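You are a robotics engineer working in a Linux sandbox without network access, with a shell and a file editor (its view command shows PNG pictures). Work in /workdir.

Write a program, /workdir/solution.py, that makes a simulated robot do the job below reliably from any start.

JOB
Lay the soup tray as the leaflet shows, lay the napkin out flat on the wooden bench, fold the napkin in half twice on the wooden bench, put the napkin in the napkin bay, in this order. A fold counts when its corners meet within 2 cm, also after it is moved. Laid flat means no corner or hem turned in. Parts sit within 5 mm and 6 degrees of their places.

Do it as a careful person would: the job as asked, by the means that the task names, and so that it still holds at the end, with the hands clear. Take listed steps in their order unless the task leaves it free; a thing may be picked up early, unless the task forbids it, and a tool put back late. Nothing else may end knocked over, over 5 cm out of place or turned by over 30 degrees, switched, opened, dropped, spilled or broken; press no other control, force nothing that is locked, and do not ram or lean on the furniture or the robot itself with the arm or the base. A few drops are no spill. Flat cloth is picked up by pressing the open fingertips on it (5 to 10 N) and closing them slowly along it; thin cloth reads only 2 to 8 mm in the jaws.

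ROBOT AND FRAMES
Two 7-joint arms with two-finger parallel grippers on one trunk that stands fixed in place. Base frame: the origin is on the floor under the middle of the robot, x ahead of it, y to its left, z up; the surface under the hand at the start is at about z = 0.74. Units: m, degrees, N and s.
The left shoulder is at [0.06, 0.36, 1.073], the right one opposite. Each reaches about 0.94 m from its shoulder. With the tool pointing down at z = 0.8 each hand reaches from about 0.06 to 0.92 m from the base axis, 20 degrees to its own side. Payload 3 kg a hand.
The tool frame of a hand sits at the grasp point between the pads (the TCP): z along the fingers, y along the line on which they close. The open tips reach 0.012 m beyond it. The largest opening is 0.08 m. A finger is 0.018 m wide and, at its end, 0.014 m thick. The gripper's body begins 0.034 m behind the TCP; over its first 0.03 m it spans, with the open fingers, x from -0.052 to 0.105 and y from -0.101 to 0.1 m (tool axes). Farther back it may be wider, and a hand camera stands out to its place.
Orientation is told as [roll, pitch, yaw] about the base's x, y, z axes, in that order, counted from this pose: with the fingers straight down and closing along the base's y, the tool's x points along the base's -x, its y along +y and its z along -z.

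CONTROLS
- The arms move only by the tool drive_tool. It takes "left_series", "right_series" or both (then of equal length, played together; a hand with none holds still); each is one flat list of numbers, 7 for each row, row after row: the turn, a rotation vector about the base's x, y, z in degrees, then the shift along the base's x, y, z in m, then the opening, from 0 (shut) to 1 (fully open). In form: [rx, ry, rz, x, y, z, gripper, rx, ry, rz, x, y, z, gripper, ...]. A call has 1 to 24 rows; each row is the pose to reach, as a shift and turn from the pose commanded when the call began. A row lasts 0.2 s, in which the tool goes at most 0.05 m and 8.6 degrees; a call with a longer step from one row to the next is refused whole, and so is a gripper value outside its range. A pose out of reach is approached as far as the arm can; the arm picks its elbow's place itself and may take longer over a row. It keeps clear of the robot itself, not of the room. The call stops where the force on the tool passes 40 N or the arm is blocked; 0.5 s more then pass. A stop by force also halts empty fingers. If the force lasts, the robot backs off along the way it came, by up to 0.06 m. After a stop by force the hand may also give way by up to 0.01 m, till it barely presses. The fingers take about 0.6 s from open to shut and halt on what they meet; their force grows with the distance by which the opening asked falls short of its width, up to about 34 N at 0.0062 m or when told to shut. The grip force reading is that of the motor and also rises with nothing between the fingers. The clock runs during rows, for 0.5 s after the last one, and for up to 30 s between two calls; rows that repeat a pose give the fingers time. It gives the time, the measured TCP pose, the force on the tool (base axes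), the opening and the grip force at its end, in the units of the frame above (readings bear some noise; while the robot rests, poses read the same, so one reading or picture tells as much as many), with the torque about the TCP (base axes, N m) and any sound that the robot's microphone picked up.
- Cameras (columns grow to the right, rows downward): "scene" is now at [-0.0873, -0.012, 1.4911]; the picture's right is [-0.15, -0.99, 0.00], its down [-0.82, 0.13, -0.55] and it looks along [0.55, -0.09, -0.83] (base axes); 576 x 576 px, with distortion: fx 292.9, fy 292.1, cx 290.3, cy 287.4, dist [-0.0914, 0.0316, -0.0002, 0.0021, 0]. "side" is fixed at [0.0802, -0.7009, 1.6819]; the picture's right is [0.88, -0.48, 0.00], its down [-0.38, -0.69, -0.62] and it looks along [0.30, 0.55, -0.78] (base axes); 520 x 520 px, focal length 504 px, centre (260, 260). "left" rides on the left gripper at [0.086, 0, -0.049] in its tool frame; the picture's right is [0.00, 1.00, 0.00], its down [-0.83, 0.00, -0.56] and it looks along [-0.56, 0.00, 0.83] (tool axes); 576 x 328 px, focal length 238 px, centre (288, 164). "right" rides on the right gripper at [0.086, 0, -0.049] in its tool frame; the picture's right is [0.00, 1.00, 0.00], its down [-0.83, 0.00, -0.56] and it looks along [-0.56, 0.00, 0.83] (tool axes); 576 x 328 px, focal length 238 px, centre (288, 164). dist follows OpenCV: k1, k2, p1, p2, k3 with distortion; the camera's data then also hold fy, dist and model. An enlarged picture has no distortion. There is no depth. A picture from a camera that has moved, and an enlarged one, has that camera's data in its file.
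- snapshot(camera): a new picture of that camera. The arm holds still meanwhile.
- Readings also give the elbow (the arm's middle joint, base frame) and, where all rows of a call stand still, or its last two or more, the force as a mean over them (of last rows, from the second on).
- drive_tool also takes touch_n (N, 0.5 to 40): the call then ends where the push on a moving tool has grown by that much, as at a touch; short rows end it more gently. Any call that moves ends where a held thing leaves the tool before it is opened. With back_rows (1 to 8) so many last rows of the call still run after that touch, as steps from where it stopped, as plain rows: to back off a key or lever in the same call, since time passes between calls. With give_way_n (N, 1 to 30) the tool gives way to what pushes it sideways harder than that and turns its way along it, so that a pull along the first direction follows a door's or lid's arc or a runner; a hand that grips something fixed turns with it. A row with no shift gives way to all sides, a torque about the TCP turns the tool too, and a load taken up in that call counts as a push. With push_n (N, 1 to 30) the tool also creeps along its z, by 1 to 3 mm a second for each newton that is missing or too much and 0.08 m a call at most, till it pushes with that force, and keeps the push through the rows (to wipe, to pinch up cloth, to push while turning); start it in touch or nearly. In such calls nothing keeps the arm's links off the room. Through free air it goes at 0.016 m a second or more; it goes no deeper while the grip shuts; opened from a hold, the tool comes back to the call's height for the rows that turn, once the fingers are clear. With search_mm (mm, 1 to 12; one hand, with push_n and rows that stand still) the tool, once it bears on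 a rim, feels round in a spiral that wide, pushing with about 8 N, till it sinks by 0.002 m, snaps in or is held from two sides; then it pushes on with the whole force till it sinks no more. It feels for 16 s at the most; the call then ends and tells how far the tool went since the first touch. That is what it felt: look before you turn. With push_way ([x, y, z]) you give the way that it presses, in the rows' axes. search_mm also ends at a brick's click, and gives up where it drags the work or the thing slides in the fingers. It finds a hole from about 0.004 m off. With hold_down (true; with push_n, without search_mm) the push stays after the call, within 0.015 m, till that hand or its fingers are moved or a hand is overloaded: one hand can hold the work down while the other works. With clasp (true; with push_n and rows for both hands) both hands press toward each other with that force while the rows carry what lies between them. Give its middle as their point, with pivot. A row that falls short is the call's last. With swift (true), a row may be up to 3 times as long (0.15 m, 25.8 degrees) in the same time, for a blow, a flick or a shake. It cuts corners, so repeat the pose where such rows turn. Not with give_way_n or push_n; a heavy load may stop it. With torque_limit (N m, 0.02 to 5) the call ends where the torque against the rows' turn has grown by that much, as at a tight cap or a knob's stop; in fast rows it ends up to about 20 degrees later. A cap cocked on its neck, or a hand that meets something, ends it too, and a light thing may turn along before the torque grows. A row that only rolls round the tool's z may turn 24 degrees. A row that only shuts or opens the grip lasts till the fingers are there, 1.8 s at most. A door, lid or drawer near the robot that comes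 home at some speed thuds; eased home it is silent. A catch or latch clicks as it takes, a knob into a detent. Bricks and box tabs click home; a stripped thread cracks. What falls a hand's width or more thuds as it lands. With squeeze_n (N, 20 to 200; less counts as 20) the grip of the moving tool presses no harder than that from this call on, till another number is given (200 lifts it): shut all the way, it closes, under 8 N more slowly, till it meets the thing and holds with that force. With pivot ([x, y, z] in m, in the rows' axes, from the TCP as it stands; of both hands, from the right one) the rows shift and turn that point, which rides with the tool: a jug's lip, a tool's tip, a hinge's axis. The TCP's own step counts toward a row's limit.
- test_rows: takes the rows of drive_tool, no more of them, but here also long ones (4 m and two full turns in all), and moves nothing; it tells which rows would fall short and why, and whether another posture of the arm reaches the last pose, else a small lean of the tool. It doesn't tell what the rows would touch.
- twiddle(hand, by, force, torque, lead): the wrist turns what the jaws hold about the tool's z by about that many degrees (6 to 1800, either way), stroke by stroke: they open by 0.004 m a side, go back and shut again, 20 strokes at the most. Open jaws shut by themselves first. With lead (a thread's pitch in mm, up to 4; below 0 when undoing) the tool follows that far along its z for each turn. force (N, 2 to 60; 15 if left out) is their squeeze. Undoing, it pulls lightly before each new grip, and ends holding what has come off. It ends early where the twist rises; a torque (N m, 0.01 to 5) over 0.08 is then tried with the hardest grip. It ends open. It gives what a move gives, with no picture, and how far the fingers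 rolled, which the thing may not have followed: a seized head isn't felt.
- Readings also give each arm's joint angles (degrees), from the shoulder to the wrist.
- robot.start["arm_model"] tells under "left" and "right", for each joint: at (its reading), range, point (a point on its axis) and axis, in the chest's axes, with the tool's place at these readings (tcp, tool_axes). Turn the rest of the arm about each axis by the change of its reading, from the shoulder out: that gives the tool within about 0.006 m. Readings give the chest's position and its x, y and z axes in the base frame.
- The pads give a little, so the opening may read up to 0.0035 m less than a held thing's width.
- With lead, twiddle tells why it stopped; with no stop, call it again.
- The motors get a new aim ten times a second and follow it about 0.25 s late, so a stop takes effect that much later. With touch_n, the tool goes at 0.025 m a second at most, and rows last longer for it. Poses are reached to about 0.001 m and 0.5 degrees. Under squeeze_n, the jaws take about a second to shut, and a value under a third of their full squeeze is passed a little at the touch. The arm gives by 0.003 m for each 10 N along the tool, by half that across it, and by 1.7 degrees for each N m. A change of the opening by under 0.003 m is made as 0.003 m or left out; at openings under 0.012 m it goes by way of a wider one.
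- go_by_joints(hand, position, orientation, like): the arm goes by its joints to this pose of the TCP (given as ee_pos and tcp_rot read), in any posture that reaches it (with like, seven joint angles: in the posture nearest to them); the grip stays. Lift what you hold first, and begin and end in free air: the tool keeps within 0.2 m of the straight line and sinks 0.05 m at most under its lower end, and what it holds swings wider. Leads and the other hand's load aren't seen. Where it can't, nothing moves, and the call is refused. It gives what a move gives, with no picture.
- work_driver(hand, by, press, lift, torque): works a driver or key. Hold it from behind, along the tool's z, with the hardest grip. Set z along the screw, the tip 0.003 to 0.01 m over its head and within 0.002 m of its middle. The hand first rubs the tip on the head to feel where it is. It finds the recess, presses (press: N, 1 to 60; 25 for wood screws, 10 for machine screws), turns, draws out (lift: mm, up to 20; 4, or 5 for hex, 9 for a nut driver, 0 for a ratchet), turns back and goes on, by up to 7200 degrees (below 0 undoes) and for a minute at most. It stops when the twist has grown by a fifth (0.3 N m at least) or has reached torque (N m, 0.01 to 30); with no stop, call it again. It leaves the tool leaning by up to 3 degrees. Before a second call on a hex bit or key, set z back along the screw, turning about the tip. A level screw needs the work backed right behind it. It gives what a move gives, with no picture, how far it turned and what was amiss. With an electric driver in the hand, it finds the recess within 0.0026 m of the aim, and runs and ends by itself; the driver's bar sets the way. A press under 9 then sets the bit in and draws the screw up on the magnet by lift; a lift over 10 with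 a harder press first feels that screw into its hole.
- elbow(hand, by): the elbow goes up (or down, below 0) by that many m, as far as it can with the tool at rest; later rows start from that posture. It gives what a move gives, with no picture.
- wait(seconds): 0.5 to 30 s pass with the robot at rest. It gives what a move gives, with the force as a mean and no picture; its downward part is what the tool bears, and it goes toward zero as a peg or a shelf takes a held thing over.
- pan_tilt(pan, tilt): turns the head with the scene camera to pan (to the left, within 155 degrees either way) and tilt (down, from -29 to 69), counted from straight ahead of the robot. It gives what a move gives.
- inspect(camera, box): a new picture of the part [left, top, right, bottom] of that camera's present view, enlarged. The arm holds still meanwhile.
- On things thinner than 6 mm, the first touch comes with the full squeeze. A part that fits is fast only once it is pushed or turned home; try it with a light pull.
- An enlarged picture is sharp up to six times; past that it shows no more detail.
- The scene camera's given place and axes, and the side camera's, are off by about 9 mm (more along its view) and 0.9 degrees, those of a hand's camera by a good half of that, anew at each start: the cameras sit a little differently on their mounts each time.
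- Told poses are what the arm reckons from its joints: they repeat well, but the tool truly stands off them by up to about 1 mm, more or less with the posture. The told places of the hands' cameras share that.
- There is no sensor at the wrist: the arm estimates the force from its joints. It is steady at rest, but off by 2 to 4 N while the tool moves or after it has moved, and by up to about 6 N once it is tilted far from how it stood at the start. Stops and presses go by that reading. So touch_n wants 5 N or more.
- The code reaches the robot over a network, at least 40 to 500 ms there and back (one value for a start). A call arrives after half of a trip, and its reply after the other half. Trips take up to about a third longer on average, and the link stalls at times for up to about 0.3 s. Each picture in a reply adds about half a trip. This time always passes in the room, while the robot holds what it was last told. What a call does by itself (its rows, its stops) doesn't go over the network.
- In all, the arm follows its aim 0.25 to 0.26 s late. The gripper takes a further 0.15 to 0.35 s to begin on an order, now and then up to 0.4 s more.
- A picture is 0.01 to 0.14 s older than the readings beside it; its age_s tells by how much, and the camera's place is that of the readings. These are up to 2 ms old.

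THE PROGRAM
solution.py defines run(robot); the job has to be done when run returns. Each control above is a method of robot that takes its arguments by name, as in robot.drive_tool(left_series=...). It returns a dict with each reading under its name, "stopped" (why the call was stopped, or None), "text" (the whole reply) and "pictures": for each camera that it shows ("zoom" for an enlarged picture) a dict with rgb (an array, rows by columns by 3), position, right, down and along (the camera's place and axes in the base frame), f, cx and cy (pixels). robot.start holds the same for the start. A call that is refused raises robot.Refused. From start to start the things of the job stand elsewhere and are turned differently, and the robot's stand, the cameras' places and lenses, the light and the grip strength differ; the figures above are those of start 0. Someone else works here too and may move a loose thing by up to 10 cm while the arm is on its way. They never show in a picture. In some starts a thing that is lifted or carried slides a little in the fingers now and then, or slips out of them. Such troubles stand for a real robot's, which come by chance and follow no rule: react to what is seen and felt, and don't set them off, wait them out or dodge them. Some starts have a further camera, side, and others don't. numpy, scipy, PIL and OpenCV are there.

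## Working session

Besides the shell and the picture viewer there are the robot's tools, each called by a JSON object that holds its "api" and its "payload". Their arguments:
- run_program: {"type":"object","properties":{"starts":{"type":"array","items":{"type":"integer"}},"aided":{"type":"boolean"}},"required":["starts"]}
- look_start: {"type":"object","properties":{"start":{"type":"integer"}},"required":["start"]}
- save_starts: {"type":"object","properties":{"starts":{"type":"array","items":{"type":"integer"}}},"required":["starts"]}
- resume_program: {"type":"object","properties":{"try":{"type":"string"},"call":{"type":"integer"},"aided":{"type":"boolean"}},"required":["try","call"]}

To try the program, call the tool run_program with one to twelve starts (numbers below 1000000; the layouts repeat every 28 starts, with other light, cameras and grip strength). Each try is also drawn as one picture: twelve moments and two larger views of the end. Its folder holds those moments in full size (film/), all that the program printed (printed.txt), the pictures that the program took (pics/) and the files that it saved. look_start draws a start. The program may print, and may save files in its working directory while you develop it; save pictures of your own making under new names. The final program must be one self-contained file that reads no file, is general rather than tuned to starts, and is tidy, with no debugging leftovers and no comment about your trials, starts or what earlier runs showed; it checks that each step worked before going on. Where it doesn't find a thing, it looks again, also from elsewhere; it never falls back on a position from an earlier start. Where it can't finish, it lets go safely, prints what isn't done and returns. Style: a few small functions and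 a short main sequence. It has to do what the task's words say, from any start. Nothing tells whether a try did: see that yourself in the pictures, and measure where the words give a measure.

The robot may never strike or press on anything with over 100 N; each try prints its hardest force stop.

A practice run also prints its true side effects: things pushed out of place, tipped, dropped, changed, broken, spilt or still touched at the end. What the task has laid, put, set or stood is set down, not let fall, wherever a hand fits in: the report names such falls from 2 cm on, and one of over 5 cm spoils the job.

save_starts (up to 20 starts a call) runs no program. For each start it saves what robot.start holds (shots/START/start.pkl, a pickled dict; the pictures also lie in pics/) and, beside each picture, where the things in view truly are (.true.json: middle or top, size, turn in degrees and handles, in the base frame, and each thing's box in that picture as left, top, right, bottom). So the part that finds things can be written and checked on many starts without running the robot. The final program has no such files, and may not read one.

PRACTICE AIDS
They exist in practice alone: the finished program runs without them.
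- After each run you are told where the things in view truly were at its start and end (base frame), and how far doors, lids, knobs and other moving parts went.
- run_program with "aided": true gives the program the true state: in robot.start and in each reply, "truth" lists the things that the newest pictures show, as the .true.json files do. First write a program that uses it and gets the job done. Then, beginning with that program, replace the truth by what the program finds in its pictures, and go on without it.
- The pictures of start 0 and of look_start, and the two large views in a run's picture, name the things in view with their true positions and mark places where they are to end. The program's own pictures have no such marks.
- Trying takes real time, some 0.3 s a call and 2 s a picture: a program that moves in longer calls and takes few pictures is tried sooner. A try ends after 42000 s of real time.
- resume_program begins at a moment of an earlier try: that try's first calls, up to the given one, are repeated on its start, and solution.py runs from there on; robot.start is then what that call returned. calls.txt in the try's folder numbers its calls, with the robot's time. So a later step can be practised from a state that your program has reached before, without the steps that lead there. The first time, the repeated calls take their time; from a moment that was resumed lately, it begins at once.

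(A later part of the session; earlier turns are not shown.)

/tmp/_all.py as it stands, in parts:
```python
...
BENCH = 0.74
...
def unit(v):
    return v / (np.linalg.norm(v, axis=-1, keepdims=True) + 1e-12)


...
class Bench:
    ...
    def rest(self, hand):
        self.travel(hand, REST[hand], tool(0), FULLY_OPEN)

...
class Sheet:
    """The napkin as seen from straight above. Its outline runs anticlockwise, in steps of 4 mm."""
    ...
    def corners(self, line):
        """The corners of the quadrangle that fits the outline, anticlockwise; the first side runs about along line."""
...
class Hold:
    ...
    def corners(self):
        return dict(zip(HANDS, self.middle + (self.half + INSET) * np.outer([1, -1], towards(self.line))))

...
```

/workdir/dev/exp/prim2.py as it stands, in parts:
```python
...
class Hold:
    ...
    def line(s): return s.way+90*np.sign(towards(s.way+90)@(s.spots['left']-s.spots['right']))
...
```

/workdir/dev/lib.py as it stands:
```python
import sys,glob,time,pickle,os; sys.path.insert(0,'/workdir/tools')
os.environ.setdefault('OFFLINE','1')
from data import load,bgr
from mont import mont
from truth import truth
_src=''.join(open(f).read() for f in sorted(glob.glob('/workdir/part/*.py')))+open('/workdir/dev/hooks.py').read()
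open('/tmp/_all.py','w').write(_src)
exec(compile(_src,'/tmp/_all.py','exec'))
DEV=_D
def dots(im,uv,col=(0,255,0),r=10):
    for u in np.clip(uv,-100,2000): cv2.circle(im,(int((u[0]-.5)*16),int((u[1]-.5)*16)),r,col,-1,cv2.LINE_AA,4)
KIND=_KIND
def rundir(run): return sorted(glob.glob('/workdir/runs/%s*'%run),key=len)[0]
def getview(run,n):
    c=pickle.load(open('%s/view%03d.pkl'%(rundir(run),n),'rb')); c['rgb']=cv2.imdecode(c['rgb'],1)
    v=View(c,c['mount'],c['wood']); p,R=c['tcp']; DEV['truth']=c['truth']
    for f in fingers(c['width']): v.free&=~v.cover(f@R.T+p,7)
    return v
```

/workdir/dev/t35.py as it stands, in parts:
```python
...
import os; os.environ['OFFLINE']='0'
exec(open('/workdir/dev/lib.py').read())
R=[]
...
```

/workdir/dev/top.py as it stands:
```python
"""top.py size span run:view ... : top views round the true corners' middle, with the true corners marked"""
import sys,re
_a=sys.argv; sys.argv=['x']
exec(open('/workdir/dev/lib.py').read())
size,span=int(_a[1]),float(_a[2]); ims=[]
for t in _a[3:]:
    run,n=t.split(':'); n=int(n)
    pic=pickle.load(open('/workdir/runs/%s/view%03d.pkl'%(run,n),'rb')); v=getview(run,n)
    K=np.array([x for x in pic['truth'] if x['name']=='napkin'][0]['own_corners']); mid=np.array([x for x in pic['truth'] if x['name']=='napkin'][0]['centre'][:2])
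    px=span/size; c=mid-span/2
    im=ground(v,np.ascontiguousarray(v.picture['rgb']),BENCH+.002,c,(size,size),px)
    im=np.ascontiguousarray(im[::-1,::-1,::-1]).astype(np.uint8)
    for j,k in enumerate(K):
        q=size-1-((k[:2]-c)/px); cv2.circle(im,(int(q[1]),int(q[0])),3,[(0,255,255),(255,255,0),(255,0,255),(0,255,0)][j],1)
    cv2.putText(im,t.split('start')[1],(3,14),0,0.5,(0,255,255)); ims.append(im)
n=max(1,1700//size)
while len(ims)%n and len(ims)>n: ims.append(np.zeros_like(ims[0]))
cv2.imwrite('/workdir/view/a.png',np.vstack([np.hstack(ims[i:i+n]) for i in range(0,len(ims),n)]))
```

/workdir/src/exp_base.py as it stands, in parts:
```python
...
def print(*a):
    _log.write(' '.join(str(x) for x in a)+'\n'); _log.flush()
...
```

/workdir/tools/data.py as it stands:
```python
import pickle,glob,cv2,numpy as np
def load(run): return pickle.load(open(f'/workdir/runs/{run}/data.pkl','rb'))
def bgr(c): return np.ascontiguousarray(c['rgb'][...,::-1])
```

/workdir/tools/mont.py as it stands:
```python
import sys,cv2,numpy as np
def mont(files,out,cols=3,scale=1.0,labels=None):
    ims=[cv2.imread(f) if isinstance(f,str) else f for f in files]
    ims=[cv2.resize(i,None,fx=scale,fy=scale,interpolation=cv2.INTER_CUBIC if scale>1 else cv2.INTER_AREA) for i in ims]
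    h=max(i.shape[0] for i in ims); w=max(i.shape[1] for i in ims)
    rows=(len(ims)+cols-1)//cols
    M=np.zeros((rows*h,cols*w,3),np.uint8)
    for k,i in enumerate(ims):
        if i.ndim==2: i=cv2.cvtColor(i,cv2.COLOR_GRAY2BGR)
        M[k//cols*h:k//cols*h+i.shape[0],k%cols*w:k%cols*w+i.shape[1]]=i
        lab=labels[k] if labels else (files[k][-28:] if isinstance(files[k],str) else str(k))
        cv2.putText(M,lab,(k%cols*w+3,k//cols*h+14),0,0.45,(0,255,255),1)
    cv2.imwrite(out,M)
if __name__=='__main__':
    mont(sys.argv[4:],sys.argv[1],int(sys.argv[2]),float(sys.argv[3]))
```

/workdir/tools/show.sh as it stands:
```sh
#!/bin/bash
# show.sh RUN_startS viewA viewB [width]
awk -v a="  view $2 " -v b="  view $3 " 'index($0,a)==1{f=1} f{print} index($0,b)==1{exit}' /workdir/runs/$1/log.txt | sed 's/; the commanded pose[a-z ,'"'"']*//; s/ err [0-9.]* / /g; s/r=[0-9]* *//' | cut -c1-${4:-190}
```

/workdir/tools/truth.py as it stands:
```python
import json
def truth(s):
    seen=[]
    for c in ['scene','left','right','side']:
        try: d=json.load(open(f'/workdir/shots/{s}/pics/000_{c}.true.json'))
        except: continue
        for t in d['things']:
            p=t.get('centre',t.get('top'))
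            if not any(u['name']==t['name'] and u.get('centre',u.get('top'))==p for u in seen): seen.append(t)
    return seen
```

```bash
cd /workdir && grep -n "view 86 \|view 88 \|view 89 \|view 9[0-5] " runs/083_start5/log.txt | cut -c1-60; tools/show.sh 083_start5 88 91 230 | grep -v -E "push_n|repose"; grep -n "drawn out" -B7 -A4 runs/083_start11/log.txt | sed 's/; the commanded pose[a-z ,]*//; s/ err [0-9.]* / /g; s/r=[0-9]* *//' | cut -c1-260
```

```text
936:  view 86 left [-1 20.7 3.8 88.3 -0.2 105 2.9]
954:  view 88 left [-1.9 7.5 3.4 102.5 0.5 104 1.5]
964:  view 89 left [0.8 23.8 2 125.9 -1.7 30.4 -137.2]
965:  view 90 right [55.8 38.6 -0.3 99.3 0.3 42.2 16.7]
984:  view 91 left [-9.5 11.3 11.5 102.2 -0.8 100.8 2.6]
987:  view 92 left [-10.4 23 9.3 87 -3.9 80.4 -0.2]
990:  view 93 left [-10 9.7 9.6 104.2 -1.7 100.2 0]
993:  view 94 left [11.7 15.8 29.1 100.8 20.4 76.4 64]
996:  view 95 left [-8.6 22.3 12.1 91 -4.4 71 3.9]
  view 88 left [-1.9 7.5 3.4 102.5 0.5 104 1.5]
 sheet v88 share 0.988 whole 1 [0.4592 0.3469] NAP open 0.97 top 0.750 d [288, 297, 293, 295, 420, 410] K [[477, 558, 741], [255, 374, 741], [438, 140, 750], [662, 328, 741]]
flat? 0.9885 [0.2928 0.3016 0.2989 0.2964] [0.0031 0.003 0.0152 0.0014] 0.9602 0.1452 0.003038
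choice 0.4385 (([0.55 0.2317] 38.6 -1 0.1382) (180 0) 0) 3
ends ((([0.5899 0.2869] 60 -1 0.1382) 6))
  go t=1629.9 (l [0.6538 0.3635 0.9103] [0.3 -0.2 -141.3] [-0.9 -1.7 1.5] 0.0461 0.1)
  go t=1634.3 (r [0.3979 0.1596 0.9093] [0 0.5 38.3] [-1.2 0.9 -0.1] 0.0463 0)
  go t=1637.4 (l [0.615 0.3324 0.8318] [-0.1 0 -141.4] [0.2 -2.3 1.1] 0.0461 0) (r [0.4379 0.1908 0.8317] [0 0.1 38.6] [-0.8 0.1 1.2] 0.0463 0.1)
  view 89 left [0.8 23.8 2 125.9 -1.7 30.4 -137.2]
  view 90 right [55.8 38.6 -0.3 99.3 0.3 42.2 16.7]
  corners (moved [-2 -0] err [2 -4]) (moved [4 2] err [-0 0])
  go t=1640.4 (l [0.6317 0.3472 0.7633] [0.4 0 -140.9] [-0.1 -2.9 0.4] 0.0461 0) (r [0.4225 0.1766 0.7643] [0 0 39.1] [-1.5 1.5 0.9] 0.0463 0)
  go t=1648.4 (l [0.621 0.3612 0.7537] [0.3 0.2 -140.8] [0.1 -5.4 6.2] 0.002 25.3) (r [0.4112 0.1926 0.7541] [0.1 -0.5 38.9] [-0.1 -0.8 7.7] 0.0022 37.9)
  pinched (0.002 0.0022) NAP open 0.88 top 0.756 d [292, 249, 296, 269, 391, 393] K [[480, 559, 741], [256, 372, 742], [408, 175, 740], [648, 349, 741]]
  go t=1654.0 (l [0.3451 0.5843 1.027] [-0.3 -0.3 -120.2] [1.2 -2.1 0.2] 0.002 25.1) (r [0.2161 0.3434 1.026] [0.1 0.5 59.8] [-1.7 2.4 1.4] 0.0022 38)
  go t=1655.1 (l [0.3462 0.5836 1.03] [0.1 0.1 -119.8] [0.9 -1.6 -0.2] 0.002 25) (r [0.216 0.3434 1.026] [0.1 0.6 59.8] [-1.9 2.1 1.3] 0.0022 38.2)
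  hang (0.002 0.0022) NAP open 0.08 top 1.031 d [287, 233, 298, 217, 377, 360] K [[368, 585, 773], [227, 335, 772], [219, 328, 1005], [354, 593, 989]]
  go t=1657.3 {'touch_n': 5} (l [0.3474 0.5864 1.03] [0.1 0 -119.8] [-0.2 -4 -0.1] 0.002 25.5) (r [0.2165 0.3439 1.026] [0.1 0.5 59.8] [-0.4 4.7 1.6] 0.0022 38.4)
taut 0.135 0.002772 False
  go t=1658.6 (l [0.3596 0.5782 0.9897] [0.1 -0.1 -120.3] [-2 -4 1.5] 0.002 25.8) (r [0.2196 0.3418 1.006] [-0.3 0 60] [0.9 4.8 0.6] 0.0022 38.1)
TROUBLE the napkin could not be drawn out
  go t=1659.8 (l [0.3598 0.5781 0.9897] [0.1 -0.1 -120.3] [-2 -3.6 1.4] 0.002 25.4) (r [0.2195 0.3418 1.006] [-0.3 0 60] [1.1 4.7 0.6] 0.0022 38.7)
  go t=1662.1 (l [0.36 0.5789 0.9903] [0.2 0 -120.3] [-0.7 -1.9 1.5] 0.03 0.1) (r [0.2192 0.3416 1.007] [-0.3 0.1 60] [-0.6 2.5 1.2] 0.0301 0.1)
  go t=1667.1 (r [0.3798 -0.1802 1.03] [0.2 0 60.2] [0.3 1 1.5] 0.0301 0.1)
  go t=1672.6 (l [0.5438 0.3482 1.071] [0 34.1 0.1] [0.3 -3.3 0.8] 0.0796 0.1)
  view 91 left [-9.5 11.3 11.5 102.2 -0.8 100.8 2.6]
762-  go t=1008.9 (l [0.6804 0.4786 0.754] [-0.1 0.2 -113.3] [1.1 -0.9 9.3] 0.0021 20) (r [0.5835 0.2533 0.7554] [-0.2 -11.9 66.9] [2.5 0 7.8] 0.0021 18.2)
763-  pinched (0.0021 0.0021) NAP open 0.75 top 0.767 d [284, 233, 293, 198, 347, 371] K [[413, 302, 741], [494, 574, 741], [709, 484, 740], [591, 217, 762]]
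764-  go t=1013.3 (l [0.3838 0.6654 1.025] [0 -0.4 -110] [1.8 -1.4 -1.3] 0.0021 20.4) (r [0.2991 0.4288 1.027] [0.2 -18.5 69.9] [0.3 1.2 0.8] 0.0021 19.5)
765-  hang (0.0021 0.0021) NAP open 0.15 top 1.034 d [274, 211, 292, 240, 347, 373] K [[309, 404, 780], [416, 656, 772], [392, 675, 981], [315, 396, 1020]]
766-  go t=1015.4 stopped in row 6 (right hand): the force on the tool changed by as much as was asked's line, as far along as the tool got {'touch_n': 5} (l [0.3862 0.6686 1.027] [-0.3 0 -109.5] [1 -2.5 -1.5] 0.0021 19.4) (r [0.2978 0.4255 1.029] [0.4 -17.5 6
767-taut 0.1278 0.004284 True
768-  go t=1016.4 stopped in row 2 (left hand): the arm was blocked (arm near the other arm)(l [0.3888 0.6681 1.019] [0 0 -109.9] [1.1 -1.8 -1.8] 0.0021 19.9) (r [0.3009 0.4255 1.021] [0 -17 69.9] [0.4 4.1 0.5] 0.0021 19.2)
769:TROUBLE the napkin could not be drawn out
770-  go t=1018.6 stopped in row 4 (left hand): the arm was blocked (arm near the other arm)(l [0.3886 0.6681 0.9459] [-0.1 -0.3 -109.9] [-0.1 -0.6 -2.2] 0.0021 19.5) (r [0.3022 0.4254 0.9486] [0 -16.9 69.8] [1.4 3.2 0.7] 0.0021 19.4)
771-  go t=1020.7 (l [0.3887 0.6677 0.9481] [0.1 -0.1 -109.9] [0.9 0.5 -1.8] 0.0302 0.2) (r [0.3004 0.4255 0.9514] [0.1 -17.1 69.9] [0 0.7 0.4] 0.0299 0.1)
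772-  go t=1025.0 (r [0.3789 -0.1803 1.029] [0.1 0 59.9] [0.1 2.2 0.4] 0.0299 0.1)
773-  go t=1029.1 (l [0.6403 0.3829 1.073] [0.1 32.4 0] [-0.1 0.6 -2.3] 0.0801 0)
```

```bash
cd /workdir && cat > dev/t36.py <<'E'
import re,glob,numpy as np
import matplotlib; matplotlib.use('Agg')
E
cat > dev/t36.py <<'E'
import re,glob,numpy as np,cv2
rows=[]
for f in sorted(glob.glob('/workdir/runs/0[678]*_start*/log.txt')):
    if int(f.split('/')[-2][:3])<68: continue
    L=open(f).read().splitlines()
    for i,l in enumerate(L):
        if l.startswith('  hang'):
            m=re.search(r'\(l \[(.*?)\] \[(.*?)\].*\(r \[(.*?)\] \[(.*?)\]',L[i-1])
            if not m: continue
            a,ar,b,br=[np.array(g.split(),float) for g in m.groups()]
            nxt=[x for x in L[i+1:i+8] if x.startswith('TROUBLE')]
            bad=nxt[0].split()[-1] if nxt and ('drawn' in nxt[0] or 'carried' in nxt[0]) else ''
            lost=min(map(float,re.search(r'hang \((.*?)\)',l)[1].split()))<0.0006
            if lost: continue
            why=' '.join(re.findall(r'blocked \((.*?)\)',' '.join(L[i-2:i+6])))[:30]
            rows.append((a,b,br,bad,why,f.split('/')[-2]))
print(len(rows))
im=np.full((800,900,3),255,np.uint8); P=lambda p:(int(750-p[1]*1000),int(790-p[0]*1000))
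cv2.circle(im,P((.06,.36)),8,(0,0,0),-1)
for r in (.2,.25,.3): cv2.circle(im,P((.06,.36)),int(r*1000),(200,200,200),1)
for a,b,br,bad,why,run in rows:
    if a[2]<1: continue
    if bad or why: print(run,a.round(2),b.round(2),br.round(0),bad,why)
    col=(0,0,255) if bad else (255,0,0) if why else (0,170,0)
    cv2.line(im,P(a),P(b),col,1); cv2.circle(im,P(b),3,col,-1)
cv2.imwrite('/workdir/view/a.png',im)
E
python dev/t36.py
```

```text
409
068_start0 [0.58 0.34 1.03] [0.47 0.33 1.02] [  5. -18.   3.] carried 
068_start1 [0.5  0.24 1.03] [0.4  0.23 1.02] [  0. -15.   6.] carried 
068_start21 [0.49 0.36 1.03] [0.4  0.33 1.03] [  0. -15.  15.] carried 
068_start25 [0.57 0.39 1.03] [0.47 0.34 1.01] [  4. -19.  20.] carried 
068_start25 [0.6  0.33 1.03] [0.49 0.32 1.01] [  5. -18.   3.] carried 
072_start10 [0.2  0.45 1.03] [0.21 0.24 1.03] [ 0. -1. 90.] carried arm near the other arm
072_start10 [0.2  0.45 1.03] [0.21 0.25 1.03] [ 0. -2. 89.] carried arm near the other arm
072_start6 [0.28 0.37 1.03] [0.28 0.2  1.03] [ 0. -6. 90.]  arm near the other arm
072_start6 [0.75 0.15 1.03] [0.6  0.06 1.03] [-0. -6. 30.]  arm near the other arm
073_start12 [0.22 0.31 1.03] [0.24 0.19 1.03] [  0. -12. 100.]  arm near the other arm
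073_start21 [0.25 0.27 1.03] [0.27 0.14 1.03] [  1. -12. 100.]  arm near the other arm
073_start21 [0.2  0.45 1.03] [0.21 0.26 1.03] [ 0. -3. 87.] carried 
083_start11 [0.38 0.67 1.02] [0.3  0.43 1.03] [  0. -18.  70.] out arm near the other arm arm nea
083_start13 [0.25 0.5  1.03] [0.23 0.36 1.03] [  0. -10.  80.] out 
083_start22 [0.8  0.15 1.03] [0.69 0.06 1.03] [ -1. -22.  40.]  arm near the other arm
083_start5 [0.71 0.23 1.03] [0.58 0.12 1.03] [  0. -21.  40.]  arm near the other arm
083_start5 [0.35 0.58 1.03] [0.22 0.34 1.03] [ 0.  1. 60.] out 
```

View /workdir/view/a.png

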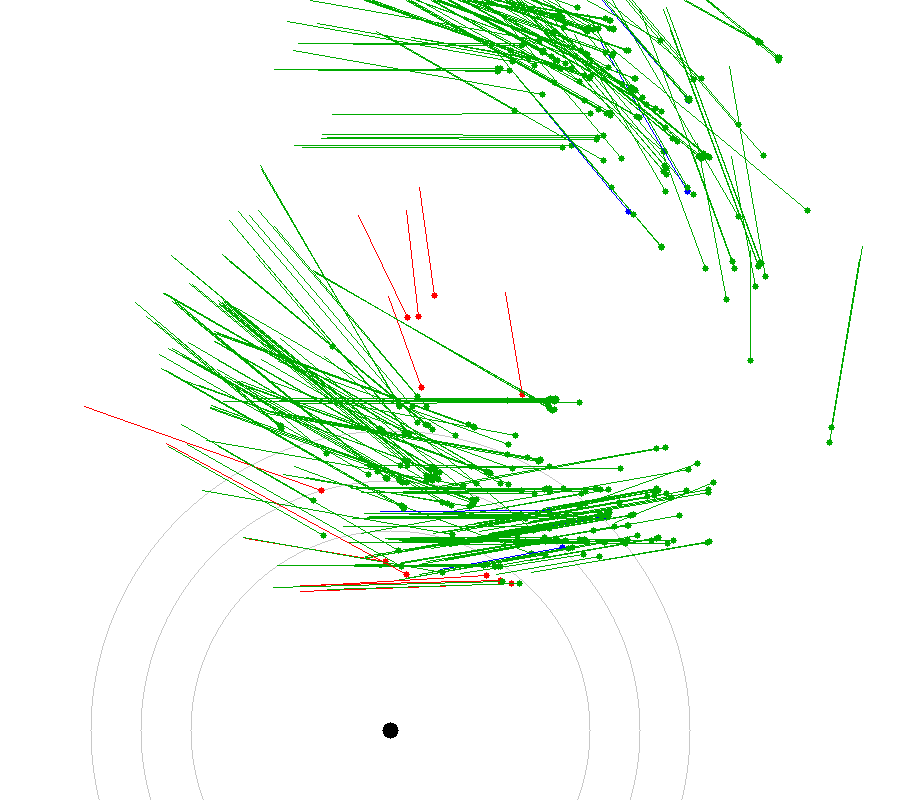

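```bash
cd /workdir && for f in runs/083_start*/log.txt; do awk -v s=$(echo $f | sed 's/.*start//; s/.log.txt//') '/^ sheet/{l=$0; if(p){sub(/.*NAP open/,"",l); print "     after",$2,l; p=0}} /^flat\?/{fl=$0} /^stroke/{x=l; sub(/.*NAP open/,"",x); split(l,a," "); print s,a[2],$0; print "     before",x; p=1}' $f; done | sed 's/top [0-9.]* //' | cut -c1-170
```

```text
12 v89 stroke [0.5876 0.1164] 0.01169 (left) 0
     before  0.98 d [290, 288, 292, 292, 426, 395] K [[780, 352, 745], [586, 136, 741], [356, 310, 744], [549, 529, 762]]
     after v90  0.97 d [289, 287, 295, 291, 426, 395] K [[781, 340, 744], [586, 127, 741], [357, 300, 744], [553, 520, 762]]
15 v72 stroke [0.3609 0.3156] 0.01303 (right) 0.9784
     before  0.96 d [273, 304, 302, 298, 423, 409] K [[608, 166, 748], [370, 300, 742], [500, 575, 741], [760, 422, 744]]
     after v73  0.97 d [290, 301, 300, 300, 418, 424] K [[578, 161, 748], [316, 286, 745], [446, 558, 741], [716, 427, 743]]
22 v69 stroke [0.5228 0.5686] 0.01304 (left) 0
     before  0.94 d [275, 303, 286, 254, 387, 401] K [[742, 414, 741], [631, 162, 742], [368, 313, 745], [528, 550, 741]]
     after v70  0.95 d [280, 304, 282, 254, 388, 403] K [[738, 432, 741], [621, 178, 742], [362, 338, 745], [524, 569, 741]]
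5 v82 stroke [0.6793 0.4012] 0.01152 (left) 0
     before  0.96 d [296, 273, 285, 288, 404, 404] K [[416, 542, 744], [275, 282, 746], [514, 150, 741], [663, 393, 741]]
     after v83  0.96 d [296, 278, 286, 290, 407, 406] K [[451, 551, 743], [310, 291, 747], [554, 157, 741], [700, 403, 741]]
5 v86 stroke [0.2937 0.3647] 0.01699 (right) 7.025
     before  0.98 d [289, 295, 293, 298, 425, 406] K [[527, 558, 741], [309, 368, 741], [490, 135, 751], [713, 325, 741]]
     after v87  0.97 d [288, 297, 293, 295, 420, 410] K [[477, 558, 741], [255, 374, 741], [438, 140, 750], [662, 328, 741]]
7 v60 stroke [0.3348 0.2227] 0.01314 (right) 0
     before  0.95 d [285, 283, 303, 286, 430, 387] K [[560, 25, 744], [357, 225, 741], [524, 453, 742], [744, 244, 743]]
     after v61  0.97 d [287, 287, 302, 296, 426, 402] K [[508, 23, 745], [300, 221, 741], [475, 448, 742], [701, 248, 744]]
```

```bash
cd /workdir && cat > dev/t37.py <<'E'
import re,glob,numpy as np
for f in sorted(glob.glob('/workdir/runs/083_start*/log.txt')):
    L=open(f).read().splitlines()
    for i,l in enumerate(L):
        if l.startswith('flat?'):
            s=[x for x in L[i-2:i] if x.startswith(' sheet')][-1]
            if 'NAP' not in s: continue
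            K=np.array(eval(s.split(' K ')[1])); d=eval(re.search(r' d (\[.*?\])',s)[1])
            g=[np.array(x.split(),float) for x in re.findall(r'\[(.*?)\]',l)]
            share=float(l.split()[1]); rest=l.split(']')[-1].split()
            if share<0.97: continue
            nxt=L[i+1].split()[0]
            print(f.split('/')[-2][9:],s.split()[1],'%.3f'%share,'sides',(g[0]*1000).round().astype(int),'gaps',(g[1]*1000).round().astype(int),'hems %.2f tuck %.2f notch %.1f'%(float(rest[0]),float(rest[1]),1000*float(rest[2])),'| true',d,K[:,2]-740,'ACC' if nxt=='STAGE' else '')
E
python dev/t37.py
```

```text
0 v83 0.995 sides [307 304 294 292] gaps [4 4 8 8] hems 0.91 tuck 0.93 notch 6.7 | true [297, 278, 296, 305, 415, 416] [ 1  1 15  1] 
0 v86 0.972 sides [303 301 298 280] gaps [5 4 8 2] hems 0.99 tuck 0.08 notch 3.3 | true [281, 302, 293, 303, 419, 415] [1 1 1 1] 
0 v89 1.009 sides [308 300 296 299] gaps [7 3 7 2] hems 1.00 tuck 0.00 notch 2.7 | true [300, 296, 293, 306, 424, 421] [1 1 1 1] ACC
0 v114 0.980 sides [298 300 296 290] gaps [6 3 9 4] hems 1.00 tuck 0.02 notch 2.1 | true [294, 291, 294, 283, 422, 398] [1 8 1 3] ACC
1 v91 0.979 sides [307 282 293 300] gaps [7 4 7 3] hems 0.89 tuck 0.92 notch 6.0 | true [296, 298, 297, 300, 418, 424] [1 2 1 1] 
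1 v97 0.982 sides [305 283 302 291] gaps [4 2 5 6] hems 0.85 tuck 1.00 notch 5.5 | true [297, 299, 298, 303, 422, 424] [1 1 1 1] 
1 v103 1.000 sides [306 292 301 296] gaps [6 3 4 6] hems 0.99 tuck 0.12 notch 2.9 | true [299, 299, 299, 301, 423, 423] [1 1 1 1] ACC
12 v89 1.003 sides [302 300 297 300] gaps [12  3  1  4] hems 1.00 tuck 0.00 notch 3.0 | true [290, 288, 292, 292, 426, 395] [ 5  1  4 22] 
12 v90 0.995 sides [295 301 301 298] gaps [7 3 3 5] hems 1.00 tuck 0.00 notch 3.0 | true [289, 287, 295, 291, 426, 395] [ 4  1  4 22] ACC
15 v72 0.977 sides [294 304 299 292] gaps [ 6  4  6 13] hems 0.95 tuck 0.35 notch 5.3 | true [273, 304, 302, 298, 423, 409] [8 2 1 4] 
15 v74 0.980 sides [292 299 294 298] gaps [8 4 5 1] hems 0.98 tuck 0.24 notch 4.1 | true [290, 301, 300, 300, 418, 424] [8 5 1 3] 
15 v77 1.016 sides [304 300 300 300] gaps [4 2 2 2] hems 1.00 tuck 0.07 notch 2.7 | true [303, 304, 304, 306, 430, 431] [3 5 3 2] ACC
15 v104 1.007 sides [306 301 294 299] gaps [4 4 3 3] hems 1.00 tuck 0.07 notch 3.0 | true [304, 300, 302, 296, 424, 426] [3 1 1 3] ACC
20 v52 1.017 sides [309 305 294 300] gaps [6 3 6 0] hems 1.00 tuck 0.00 notch 2.8 | true [306, 296, 302, 307, 431, 425] [1 1 1 1] ACC
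20 v72 1.007 sides [296 302 304 299] gaps [3 5 8 4] hems 1.00 tuck 0.00 notch 3.6 | true [303, 300, 304, 288, 421, 424] [3 1 1 7] ACC
20 v97 0.995 sides [297 299 303 295] gaps [1 7 6 2] hems 1.00 tuck 0.07 notch 3.7 | true [301, 303, 296, 291, 431, 411] [2 1 2 1] ACC
20 v111 1.007 sides [303 297 302 299] gaps [3 9 8 2] hems 1.00 tuck 0.00 notch 2.7 | true [303, 301, 284, 288, 424, 408] [2 1 2 1] ACC
21 v90 0.979 sides [306 301 293 283] gaps [5 3 1 2] hems 0.99 tuck 0.24 notch 4.3 | true [301, 306, 295, 295, 427, 419] [1 1 1 6] 
21 v96 0.987 sides [304 299 299 288] gaps [4 2 6 2] hems 0.99 tuck 0.07 notch 3.1 | true [303, 301, 290, 298, 425, 418] [1 1 1 6] ACC
22 v76 0.977 sides [294 290 301 297] gaps [5 1 8 5] hems 1.00 tuck 0.00 notch 5.1 | true [303, 302, 299, 282, 427, 412] [1 2 1 1] 
22 v79 1.002 sides [297 300 304 297] gaps [2 1 9 5] hems 1.00 tuck 0.00 notch 2.7 | true [300, 303, 294, 286, 434, 402] [1 2 1 1] ACC
3 v71 0.993 sides [296 299 301 296] gaps [3 6 3 0] hems 0.96 tuck 0.35 notch 2.9 | true [299, 298, 301, 302, 422, 426] [1 1 6 8] ACC
3 v87 0.972 sides [291 293 302 294] gaps [4 6 3 4] hems 0.98 tuck 0.43 notch 3.6 | true [304, 300, 288, 287, 421, 413] [3 6 1 4] 
3 v93 0.988 sides [304 294 297 295] gaps [10  7  2  3] hems 0.97 tuck 0.19 notch 4.3 | true [304, 297, 302, 291, 421, 423] [3 6 1 1] ACC
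3 v112 0.991 sides [305 296 294 300] gaps [5 3 3 9] hems 0.92 tuck 0.76 notch 4.1 | true [286, 297, 304, 295, 427, 408] [ 4 16  1  8] 
3 v115 0.980 sides [304 297 298 285] gaps [5 3 2 2] hems 0.93 tuck 0.69 notch 4.1 | true [291, 302, 301, 300, 429, 415] [1 7 1 9] 
3 v116 1.004 sides [305 302 297 295] gaps [5 4 2 1] hems 0.99 tuck 0.31 notch 4.2 | true [296, 303, 303, 301, 430, 421] [ 2  8  1 10] ACC
5 v82 0.985 sides [300 301 297 293] gaps [ 5 12  6  7] hems 0.82 tuck 0.92 notch 3.1 | true [296, 273, 285, 288, 404, 404] [4 6 1 1] 
5 v83 0.978 sides [299 301 296 289] gaps [2 8 5 8] hems 0.85 tuck 0.89 notch 2.9 | true [296, 278, 286, 290, 407, 406] [3 7 1 1] 
5 v86 1.001 sides [302 302 299 296] gaps [ 2  6 17  2] hems 0.96 tuck 0.16 notch 2.7 | true [289, 295, 293, 298, 425, 406] [ 1  1 11  1] 
5 v88 0.989 sides [293 302 299 296] gaps [ 3  3 15  1] hems 0.96 tuck 0.15 notch 3.0 | true [288, 297, 293, 295, 420, 410] [ 1  1 10  1] 
7 v62 0.984 sides [297 295 296 296] gaps [2 4 1 9] hems 0.94 tuck 0.33 notch 3.5 | true [287, 287, 302, 296, 426, 402] [5 1 2 4] ACC
```

```bash
cd /workdir && python dev/top.py 420 0.46 083_start0:114 083_start7:62 083_start22:79 083_start20:111 083_start12:90 083_start0:89 083_start3:116 083_start21:96
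```

```text
(no output)
```

View /workdir/view/a.png

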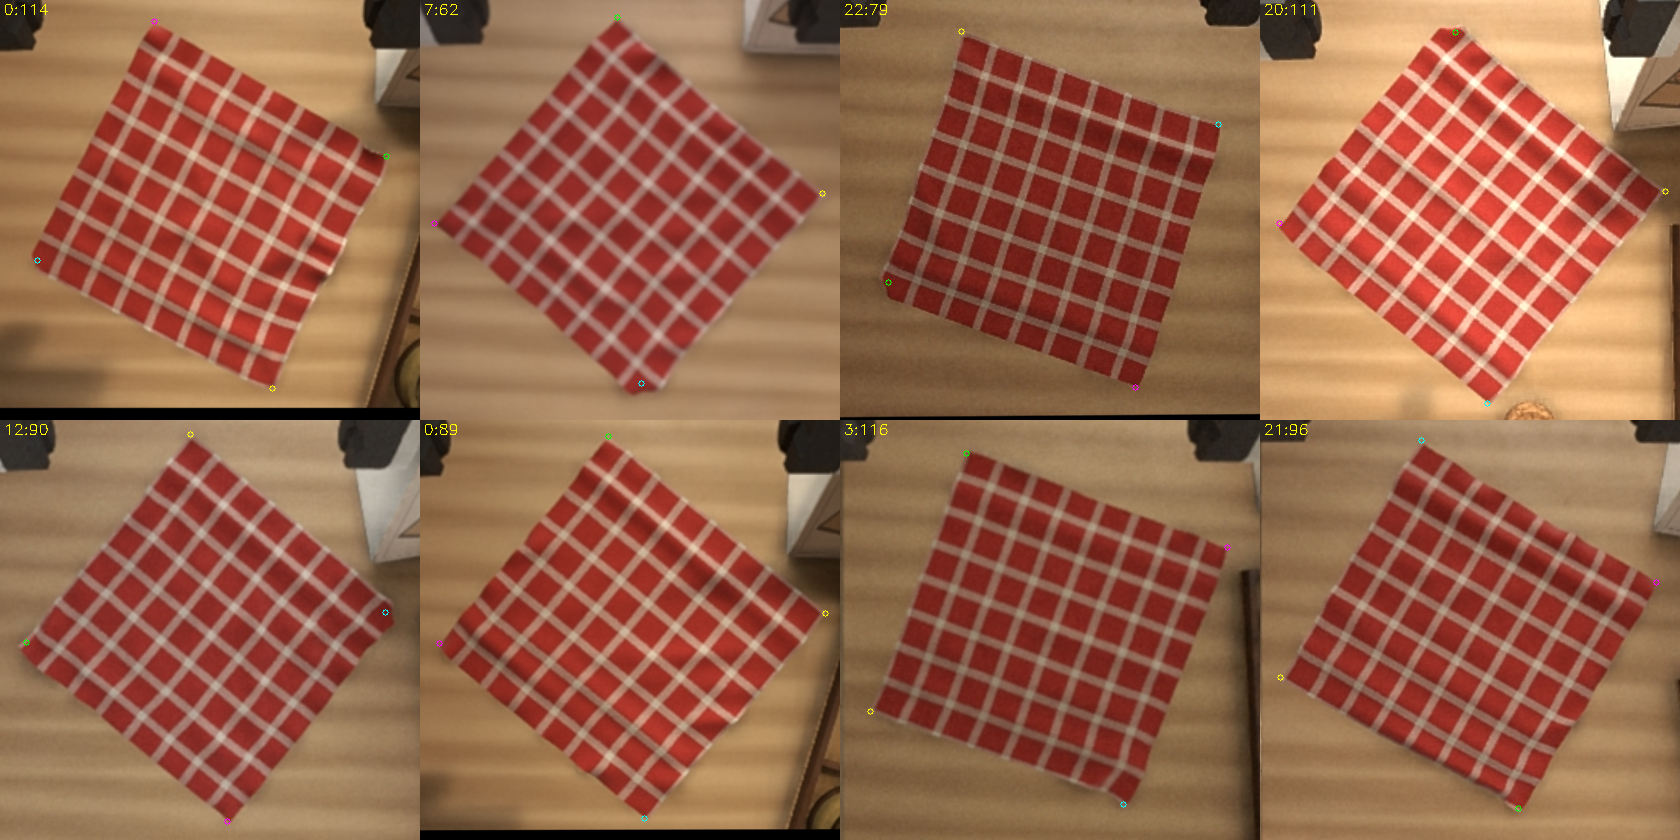

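```bash
cd /workdir && cat > dev/t38.py <<'E'
"""held corners through a two-corner lay: (out, lateral, z) from the TCP at pinched / hang / opened"""
import re,glob,sys,numpy as np
def tcp(l):
    m=re.search(r'\(l \[(.*?)\].*\(r \[(.*?)\]',l); return m and [np.array(g.split(),float)*1000 for g in m.groups()]
KK=lambda l:np.array(eval(l.split(' K ')[1]),float) if ' K ' in l else None
for f in sorted(sum((glob.glob('/workdir/runs/%s_start*/log.txt'%r) for r in sys.argv[1:]),[])):
    L=open(f).read().splitlines()
    for i,l in enumerate(L):
        if not l.startswith('  corners'): continue
        err=[np.hypot(*map(float,e.split())) for e in re.findall(r'err \[(.*?)\]',l)]
        if len(err)<2: continue
        ph={}; last=None
        for x in L[i+1:i+32]:
            if x.startswith('  go') and tcp(x): last=tcp(x)
            for t in ('pinched','hang','opened'):
                if x.startswith('  '+t) and KK(x) is not None and t not in ph: ph[t]=(last,KK(x),re.search(r'\((.*?)\)',x)[1].split())
            if x.startswith(('TROUBLE',' sheet')): break
        if len(ph)<3: continue
        for h in (0,1):
            T,K,w=ph['pinched']; k=np.linalg.norm(K-T[h],axis=1).argmin(); out=[]
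            if k%2==0: continue
            for t in ph:
                T,K,_=ph[t]; lat=T[h]-T[1-h]; lat[2]=0; lat/=np.linalg.norm(lat)
                n=np.array([-lat[1],lat[0],0]); 
                if t=='pinched': sg=-np.sign((K.mean(0)-T[h])@n)
                d=K[k]-T[h]; out.append('%4d %4d %4d'%(d@n*sg,d@lat,d[2]+12 if t=='hang' else K[k][2]-740))
            print(f.split('/')[-2].replace('_start',':').ljust(7),'LR'[h],'err %2d w%.1f |'%(err[h],1000*float(w[h])),' | '.join(out))
E
python dev/t38.py 081 083 | awk '{print}' | head -90
```

```text
081:14  R err  4 w2.2 |   26   13    1 |    3   11  -28 |   37    8    0
081:16  L err  4 w2.0 |   19    9    0 |   27   -1  -10 |   66    3    0
081:16  R err  4 w2.2 |   25   13    1 |    4    6  -30 |   66    8    1
081:19  R err  2 w2.3 |   23    9    3 |    0   -6  -30 |   49    3    0
081:19  R err  2 w1.9 |   31  -15    1 |    6   -8  -33 |   42    4    0
081:19  L err  3 w2.3 |   27   13    3 |    6   15  -29 |   61   12    0
081:2   L err  4 w2.0 |   27    7    1 |   11    6  -28 |   60    8    0
081:2   R err 12 w2.0 |   11   -2    1 |   14   -7  -15 |   64    1    0
081:8   L err 15 w2.9 |   14   -3    0 |    6   -2  -15 |   51   -2    0
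081:8   R err  1 w2.2 |   25    9    0 |    9    8  -29 |   65    4    0
081:8   L err  2 w2.0 |   14   18    0 |    2   17  -17 |   47   17    0
081:9   L err  2 w1.9 |   25   12    1 |   23    4  -23 |   58    8    0
081:9   R err  3 w4.1 |   27    4    2 |   17   -4  -25 |   55    7    0
083:0   L err  2 w2.2 |   25   13    0 |    5   13  -28 |   59   11    0
083:0   R err  2 w2.2 |   27   10    1 |   23   -8  -17 |   69    3    1
083:0   L err  1 w2.2 |   26   11    0 |    7   11  -29 |   59   11    0
083:0   L err  8 w2.2 |   10    1    1 |    9    3  -22 |   50   -7    0
083:1   R err  2 w2.2 |   26   12    0 |    8   11  -29 |   36    5    0
083:1   L err  1 w2.0 |   25   10    1 |    2   12  -32 |   66   10    1
083:1   R err  2 w2.0 |   25    9    0 |    1   13  -27 |   33    9    0
083:1   L err  2 w2.0 |   24   11    0 |    1   12  -32 |   64    9    0
083:12  R err 16 w2.2 |    1    6    0 |   -4    7  -13 |   37    4    0
083:12  R err  3 w2.2 |   25   14    1 |    0    7  -31 |   50   -3    0
083:13  L err 17 w3.0 |   26   -1    1 |    5    0  -29 |   38    0    0
083:15  L err  2 w2.0 |   27   13    1 |    7   10  -30 |   61    9    0
083:15  L err  1 w1.9 |   24   12    0 |    9    9  -30 |   65    8    0
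083:20  L err  4 w2.2 |   27    9    1 |    6   10  -32 |   64   10    0
083:20  L err  3 w2.2 |   29    9    1 |   10    9  -30 |   60    8    0
083:20  L err 15 w2.4 |   13   -2    0 |    3   -1  -23 |   48   -4    0
083:20  R err  2 w1.9 |   29   11    1 |    8   11  -30 |   65    4    0
083:20  R err  3 w1.9 |   25    9    0 |    1    7  -30 |   65    4    0
083:20  L err  8 w1.9 |   28   10    1 |    5    9  -28 |   49   -1    0
083:21  L err  2 w2.0 |   25    8    1 |    6   13  -26 |   60   12    0
083:21  R err  1 w2.0 |   29   14   10 |   20  -10  -22 |   41   10    0
083:21  L err  2 w2.2 |   26   10    1 |    3   10  -30 |   65    9    0
083:21  R err  3 w2.5 |   21    2    1 |   14  -10  -16 |   55    6    0
083:21  L err  1 w2.0 |   27    9    0 |    3    9  -29 |   66   13    1
083:21  R err  1 w2.0 |   26   15    1 |   10   -3  -32 |   56    2    0
083:21  L err  1 w2.0 |   26   11    0 |    6    7  -29 |   66    9    0
083:21  L err 14 w2.2 |   12    8    0 |   -2   13  -22 |   47    7    0
083:22  R err  2 w2.2 |   26   10    1 |    4   10  -32 |   67    4    0
083:22  L err 14 w8.9 |    4    8    0 |   -5   12  -12 |   32    1    0
083:22  R err  1 w2.1 |   27   12    2 |   17   11  -21 |   63    8    3
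083:22  L err  5 w2.1 |   26   14    1 |    0   12  -29 |   49   -3    0
083:3   L err  5 w2.0 |   27   18    2 |   14   18  -25 |   69   13    2
083:3   R err  0 w2.0 |   24    9    0 |    5   -4  -30 |   66    0    0
083:3   L err  6 w2.0 |   14   13    1 |    4   13  -15 |   51   15    0
083:3   R err  2 w2.0 |   25    9    0 |   11    0  -28 |   66    8    2
083:3   L err 12 w8.8 |   16   20    0 |   12   18   -7 |   51   20    0
083:3   R err  4 w2.0 |   16   15    0 |   26   -5   -5 |   63    4    0
083:5   R err  2 w2.2 |   24   11    6 |    6   11  -31 |   57   -2    0
083:7   L err  4 w2.1 |   28   -2    1 |   13   -4  -25 |   61    0    0
```

```bash
cd /workdir && cat > dev/t39.py <<'E'
"""floppy corners over successive nearly flat sheets: how far the true tip lies inside the outline's corner, and its height"""
import re,glob,sys
A=sys.argv[1:]; sys.argv=['x']
exec(open('/workdir/dev/lib.py').read())
os.environ['OFFLINE']='0'
for f in sorted(sum((glob.glob('/workdir/runs/%s_start*/log.txt'%r) for r in A),[])):
    run=f.split('/')[-2]; L=open(f).read().splitlines(); out=[]; held=None
    for i,l in enumerate(L):
        if l.startswith('  pinched') and ' K ' in l: P=np.array(eval(l.split(' K ')[1]))
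        if l.startswith('  hang') and ' K ' in l: held=np.array(eval(l.split(' K ')[1]))[:,2]
        if l.startswith('STAGE 0'): out.append('ACC')
        m=re.match(r' sheet v(\d+) share ([\d.]+) whole 1 \[(.*?)\].* K (.*)',l)
        if m:
            if float(m[2])<0.85:
                if out and out[-1]!='..': out.append('..')
                held=None; continue
            s=Sheet(getview(run,int(m[1])),np.array(m[3].split(),float),BENCH+.001); K=np.array(eval(m[4]))/1000; C=s.corners(90)
            t=[]
            for k in (1,3):
                c=C[np.linalg.norm(C-K[k,:2],axis=1).argmin()]; e=(c-K[k,:2])@unit(c-C.mean(0))*1000
                t.append(('' if held is None else 'H' if held[k]>930 else 't')+'%d/%d'%(e,K[k,2]*1000-740))
            out.append('v%s(%s)'%(m[1],' '.join(t))); held=None
    if out: print(run.replace('_start',':'),' '.join(out))
E
python dev/t39.py 081 083
```

```text
081:14 v71(H2/7 t9/1) .. v75(t3/10 H14/1) v76(H2/10 t0/1) ACC ..
081:16 v71(H55/3 t3/4) v74(t54/3 H0/1) v75(H60/3 t0/1) v76(H48/3 t0/1) v79(t57/3 H1/1) v80(H27/0 t2/1)
081:19 v59(H59/1 t8/3) v62(t28/1 H14/1) v63(H11/1 t1/4) v66(t5/12 H16/1) v69(H0/8 t1/7) ACC ..
081:2 v68(H3/2 t-2/1) v71(t0/2 H0/1) ACC .. v84(t29/10 H0/1) v85(t20/10 H0/3) v88(H3/8 t-2/3) ACC ..
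081:23 v60(H-1/3 t1/4) v61(t-4/3 H-1/3) ACC .. v84(t10/9 H0/1)
081:8 v57(H10/1 t7/5) v60(H3/1 t2/4) v63(t3/1 H-8/1) v66(H0/1 t-1/1) ACC ..
081:9 v72(H5/3 t0/1) v75(t2/3 H-1/1) ACC ..
083:0 v80(H-4/1 t7/1) v83(t3/1 H1/1) v86(H-3/1 t0/1) v89(t0/1 H-1/1) ACC .. v110(t24/1 H-8/1) v111(t13/9 H10/6) v114(H13/8 t4/3) ACC ..
083:1 v91(H-9/2 t-2/1) v94(t-2/1 H11/1) v97(H-10/1 t2/1) v100(t-4/1 H13/1) v103(H-3/1 t2/1) ACC ..
083:11 v82(H-6/1 t2/2) ..
083:12 v85(H18/1 t38/1) v86(t8/1 H10/1) v89(H19/1 t8/22) v90(14/1 9/22) ACC ..
083:13 v106(H4/1 t6/2) .. v129(H48/2 t46/10) v130(t16/1 H27/14) v133(H23/1 t33/14) v134(H4/1 t34/14) v135(t7/1 H36/4) v136(H-11/1 t41/4)
083:15 v72(H5/2 t-1/4) v74(-5/5 -1/3) v77(t-3/5 H-2/2) ACC .. v101(t2/1 H5/1) v104(H-1/1 t1/3) ACC ..
083:20 v52(t-4/1 H-1/1) ACC .. v72(H0/1 t1/7) ACC .. v94(t-3/1 H18/1) v97(H-3/1 t6/1) ACC .. v104(H72/5 t15/6) v105(t0/1 H17/1) v108(H1/1 t10/1) v111(t-1/1 H15/1) ACC ..
083:21 v76(H-1/1 t37/1) .. v78(H-6/1 t14/14) v81(t-1/1 H0/2) v84(H-6/1 t0/6) v87(t-2/1 H-8/3) v90(H-2/1 t-5/6) v93(t-2/1 H2/3) v96(H-3/1 t0/6) ACC .. v120(t13/1 H33/1) v121(H16/1 t42/1) v124(H22/1 t40/1)
083:22 v69(H-4/2 t19/1) v70(3/2 12/1) v73(t-1/2 H14/1) v76(H2/2 t3/1) v79(t0/2 H14/1) ACC ..
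083:3 v71(t-1/1 H0/8) ACC .. v87(H-2/6 t5/4) v90(t-3/6 H5/1) v93(H-1/6 t1/1) ACC .. v112(t10/16 H1/8) v115(H-3/7 t0/9) v116(t-1/8 H1/10) ACC .. v138(t17/9 H-1/6)
083:5 v81(t9/6 H19/1) v82(t5/6 H17/1) v83(5/7 14/1) v86(H15/1 t1/1) v88(12/1 2/1) ..
083:7 v60(t22/1 H-3/3) v62(19/1 -2/4) ACC ..
```

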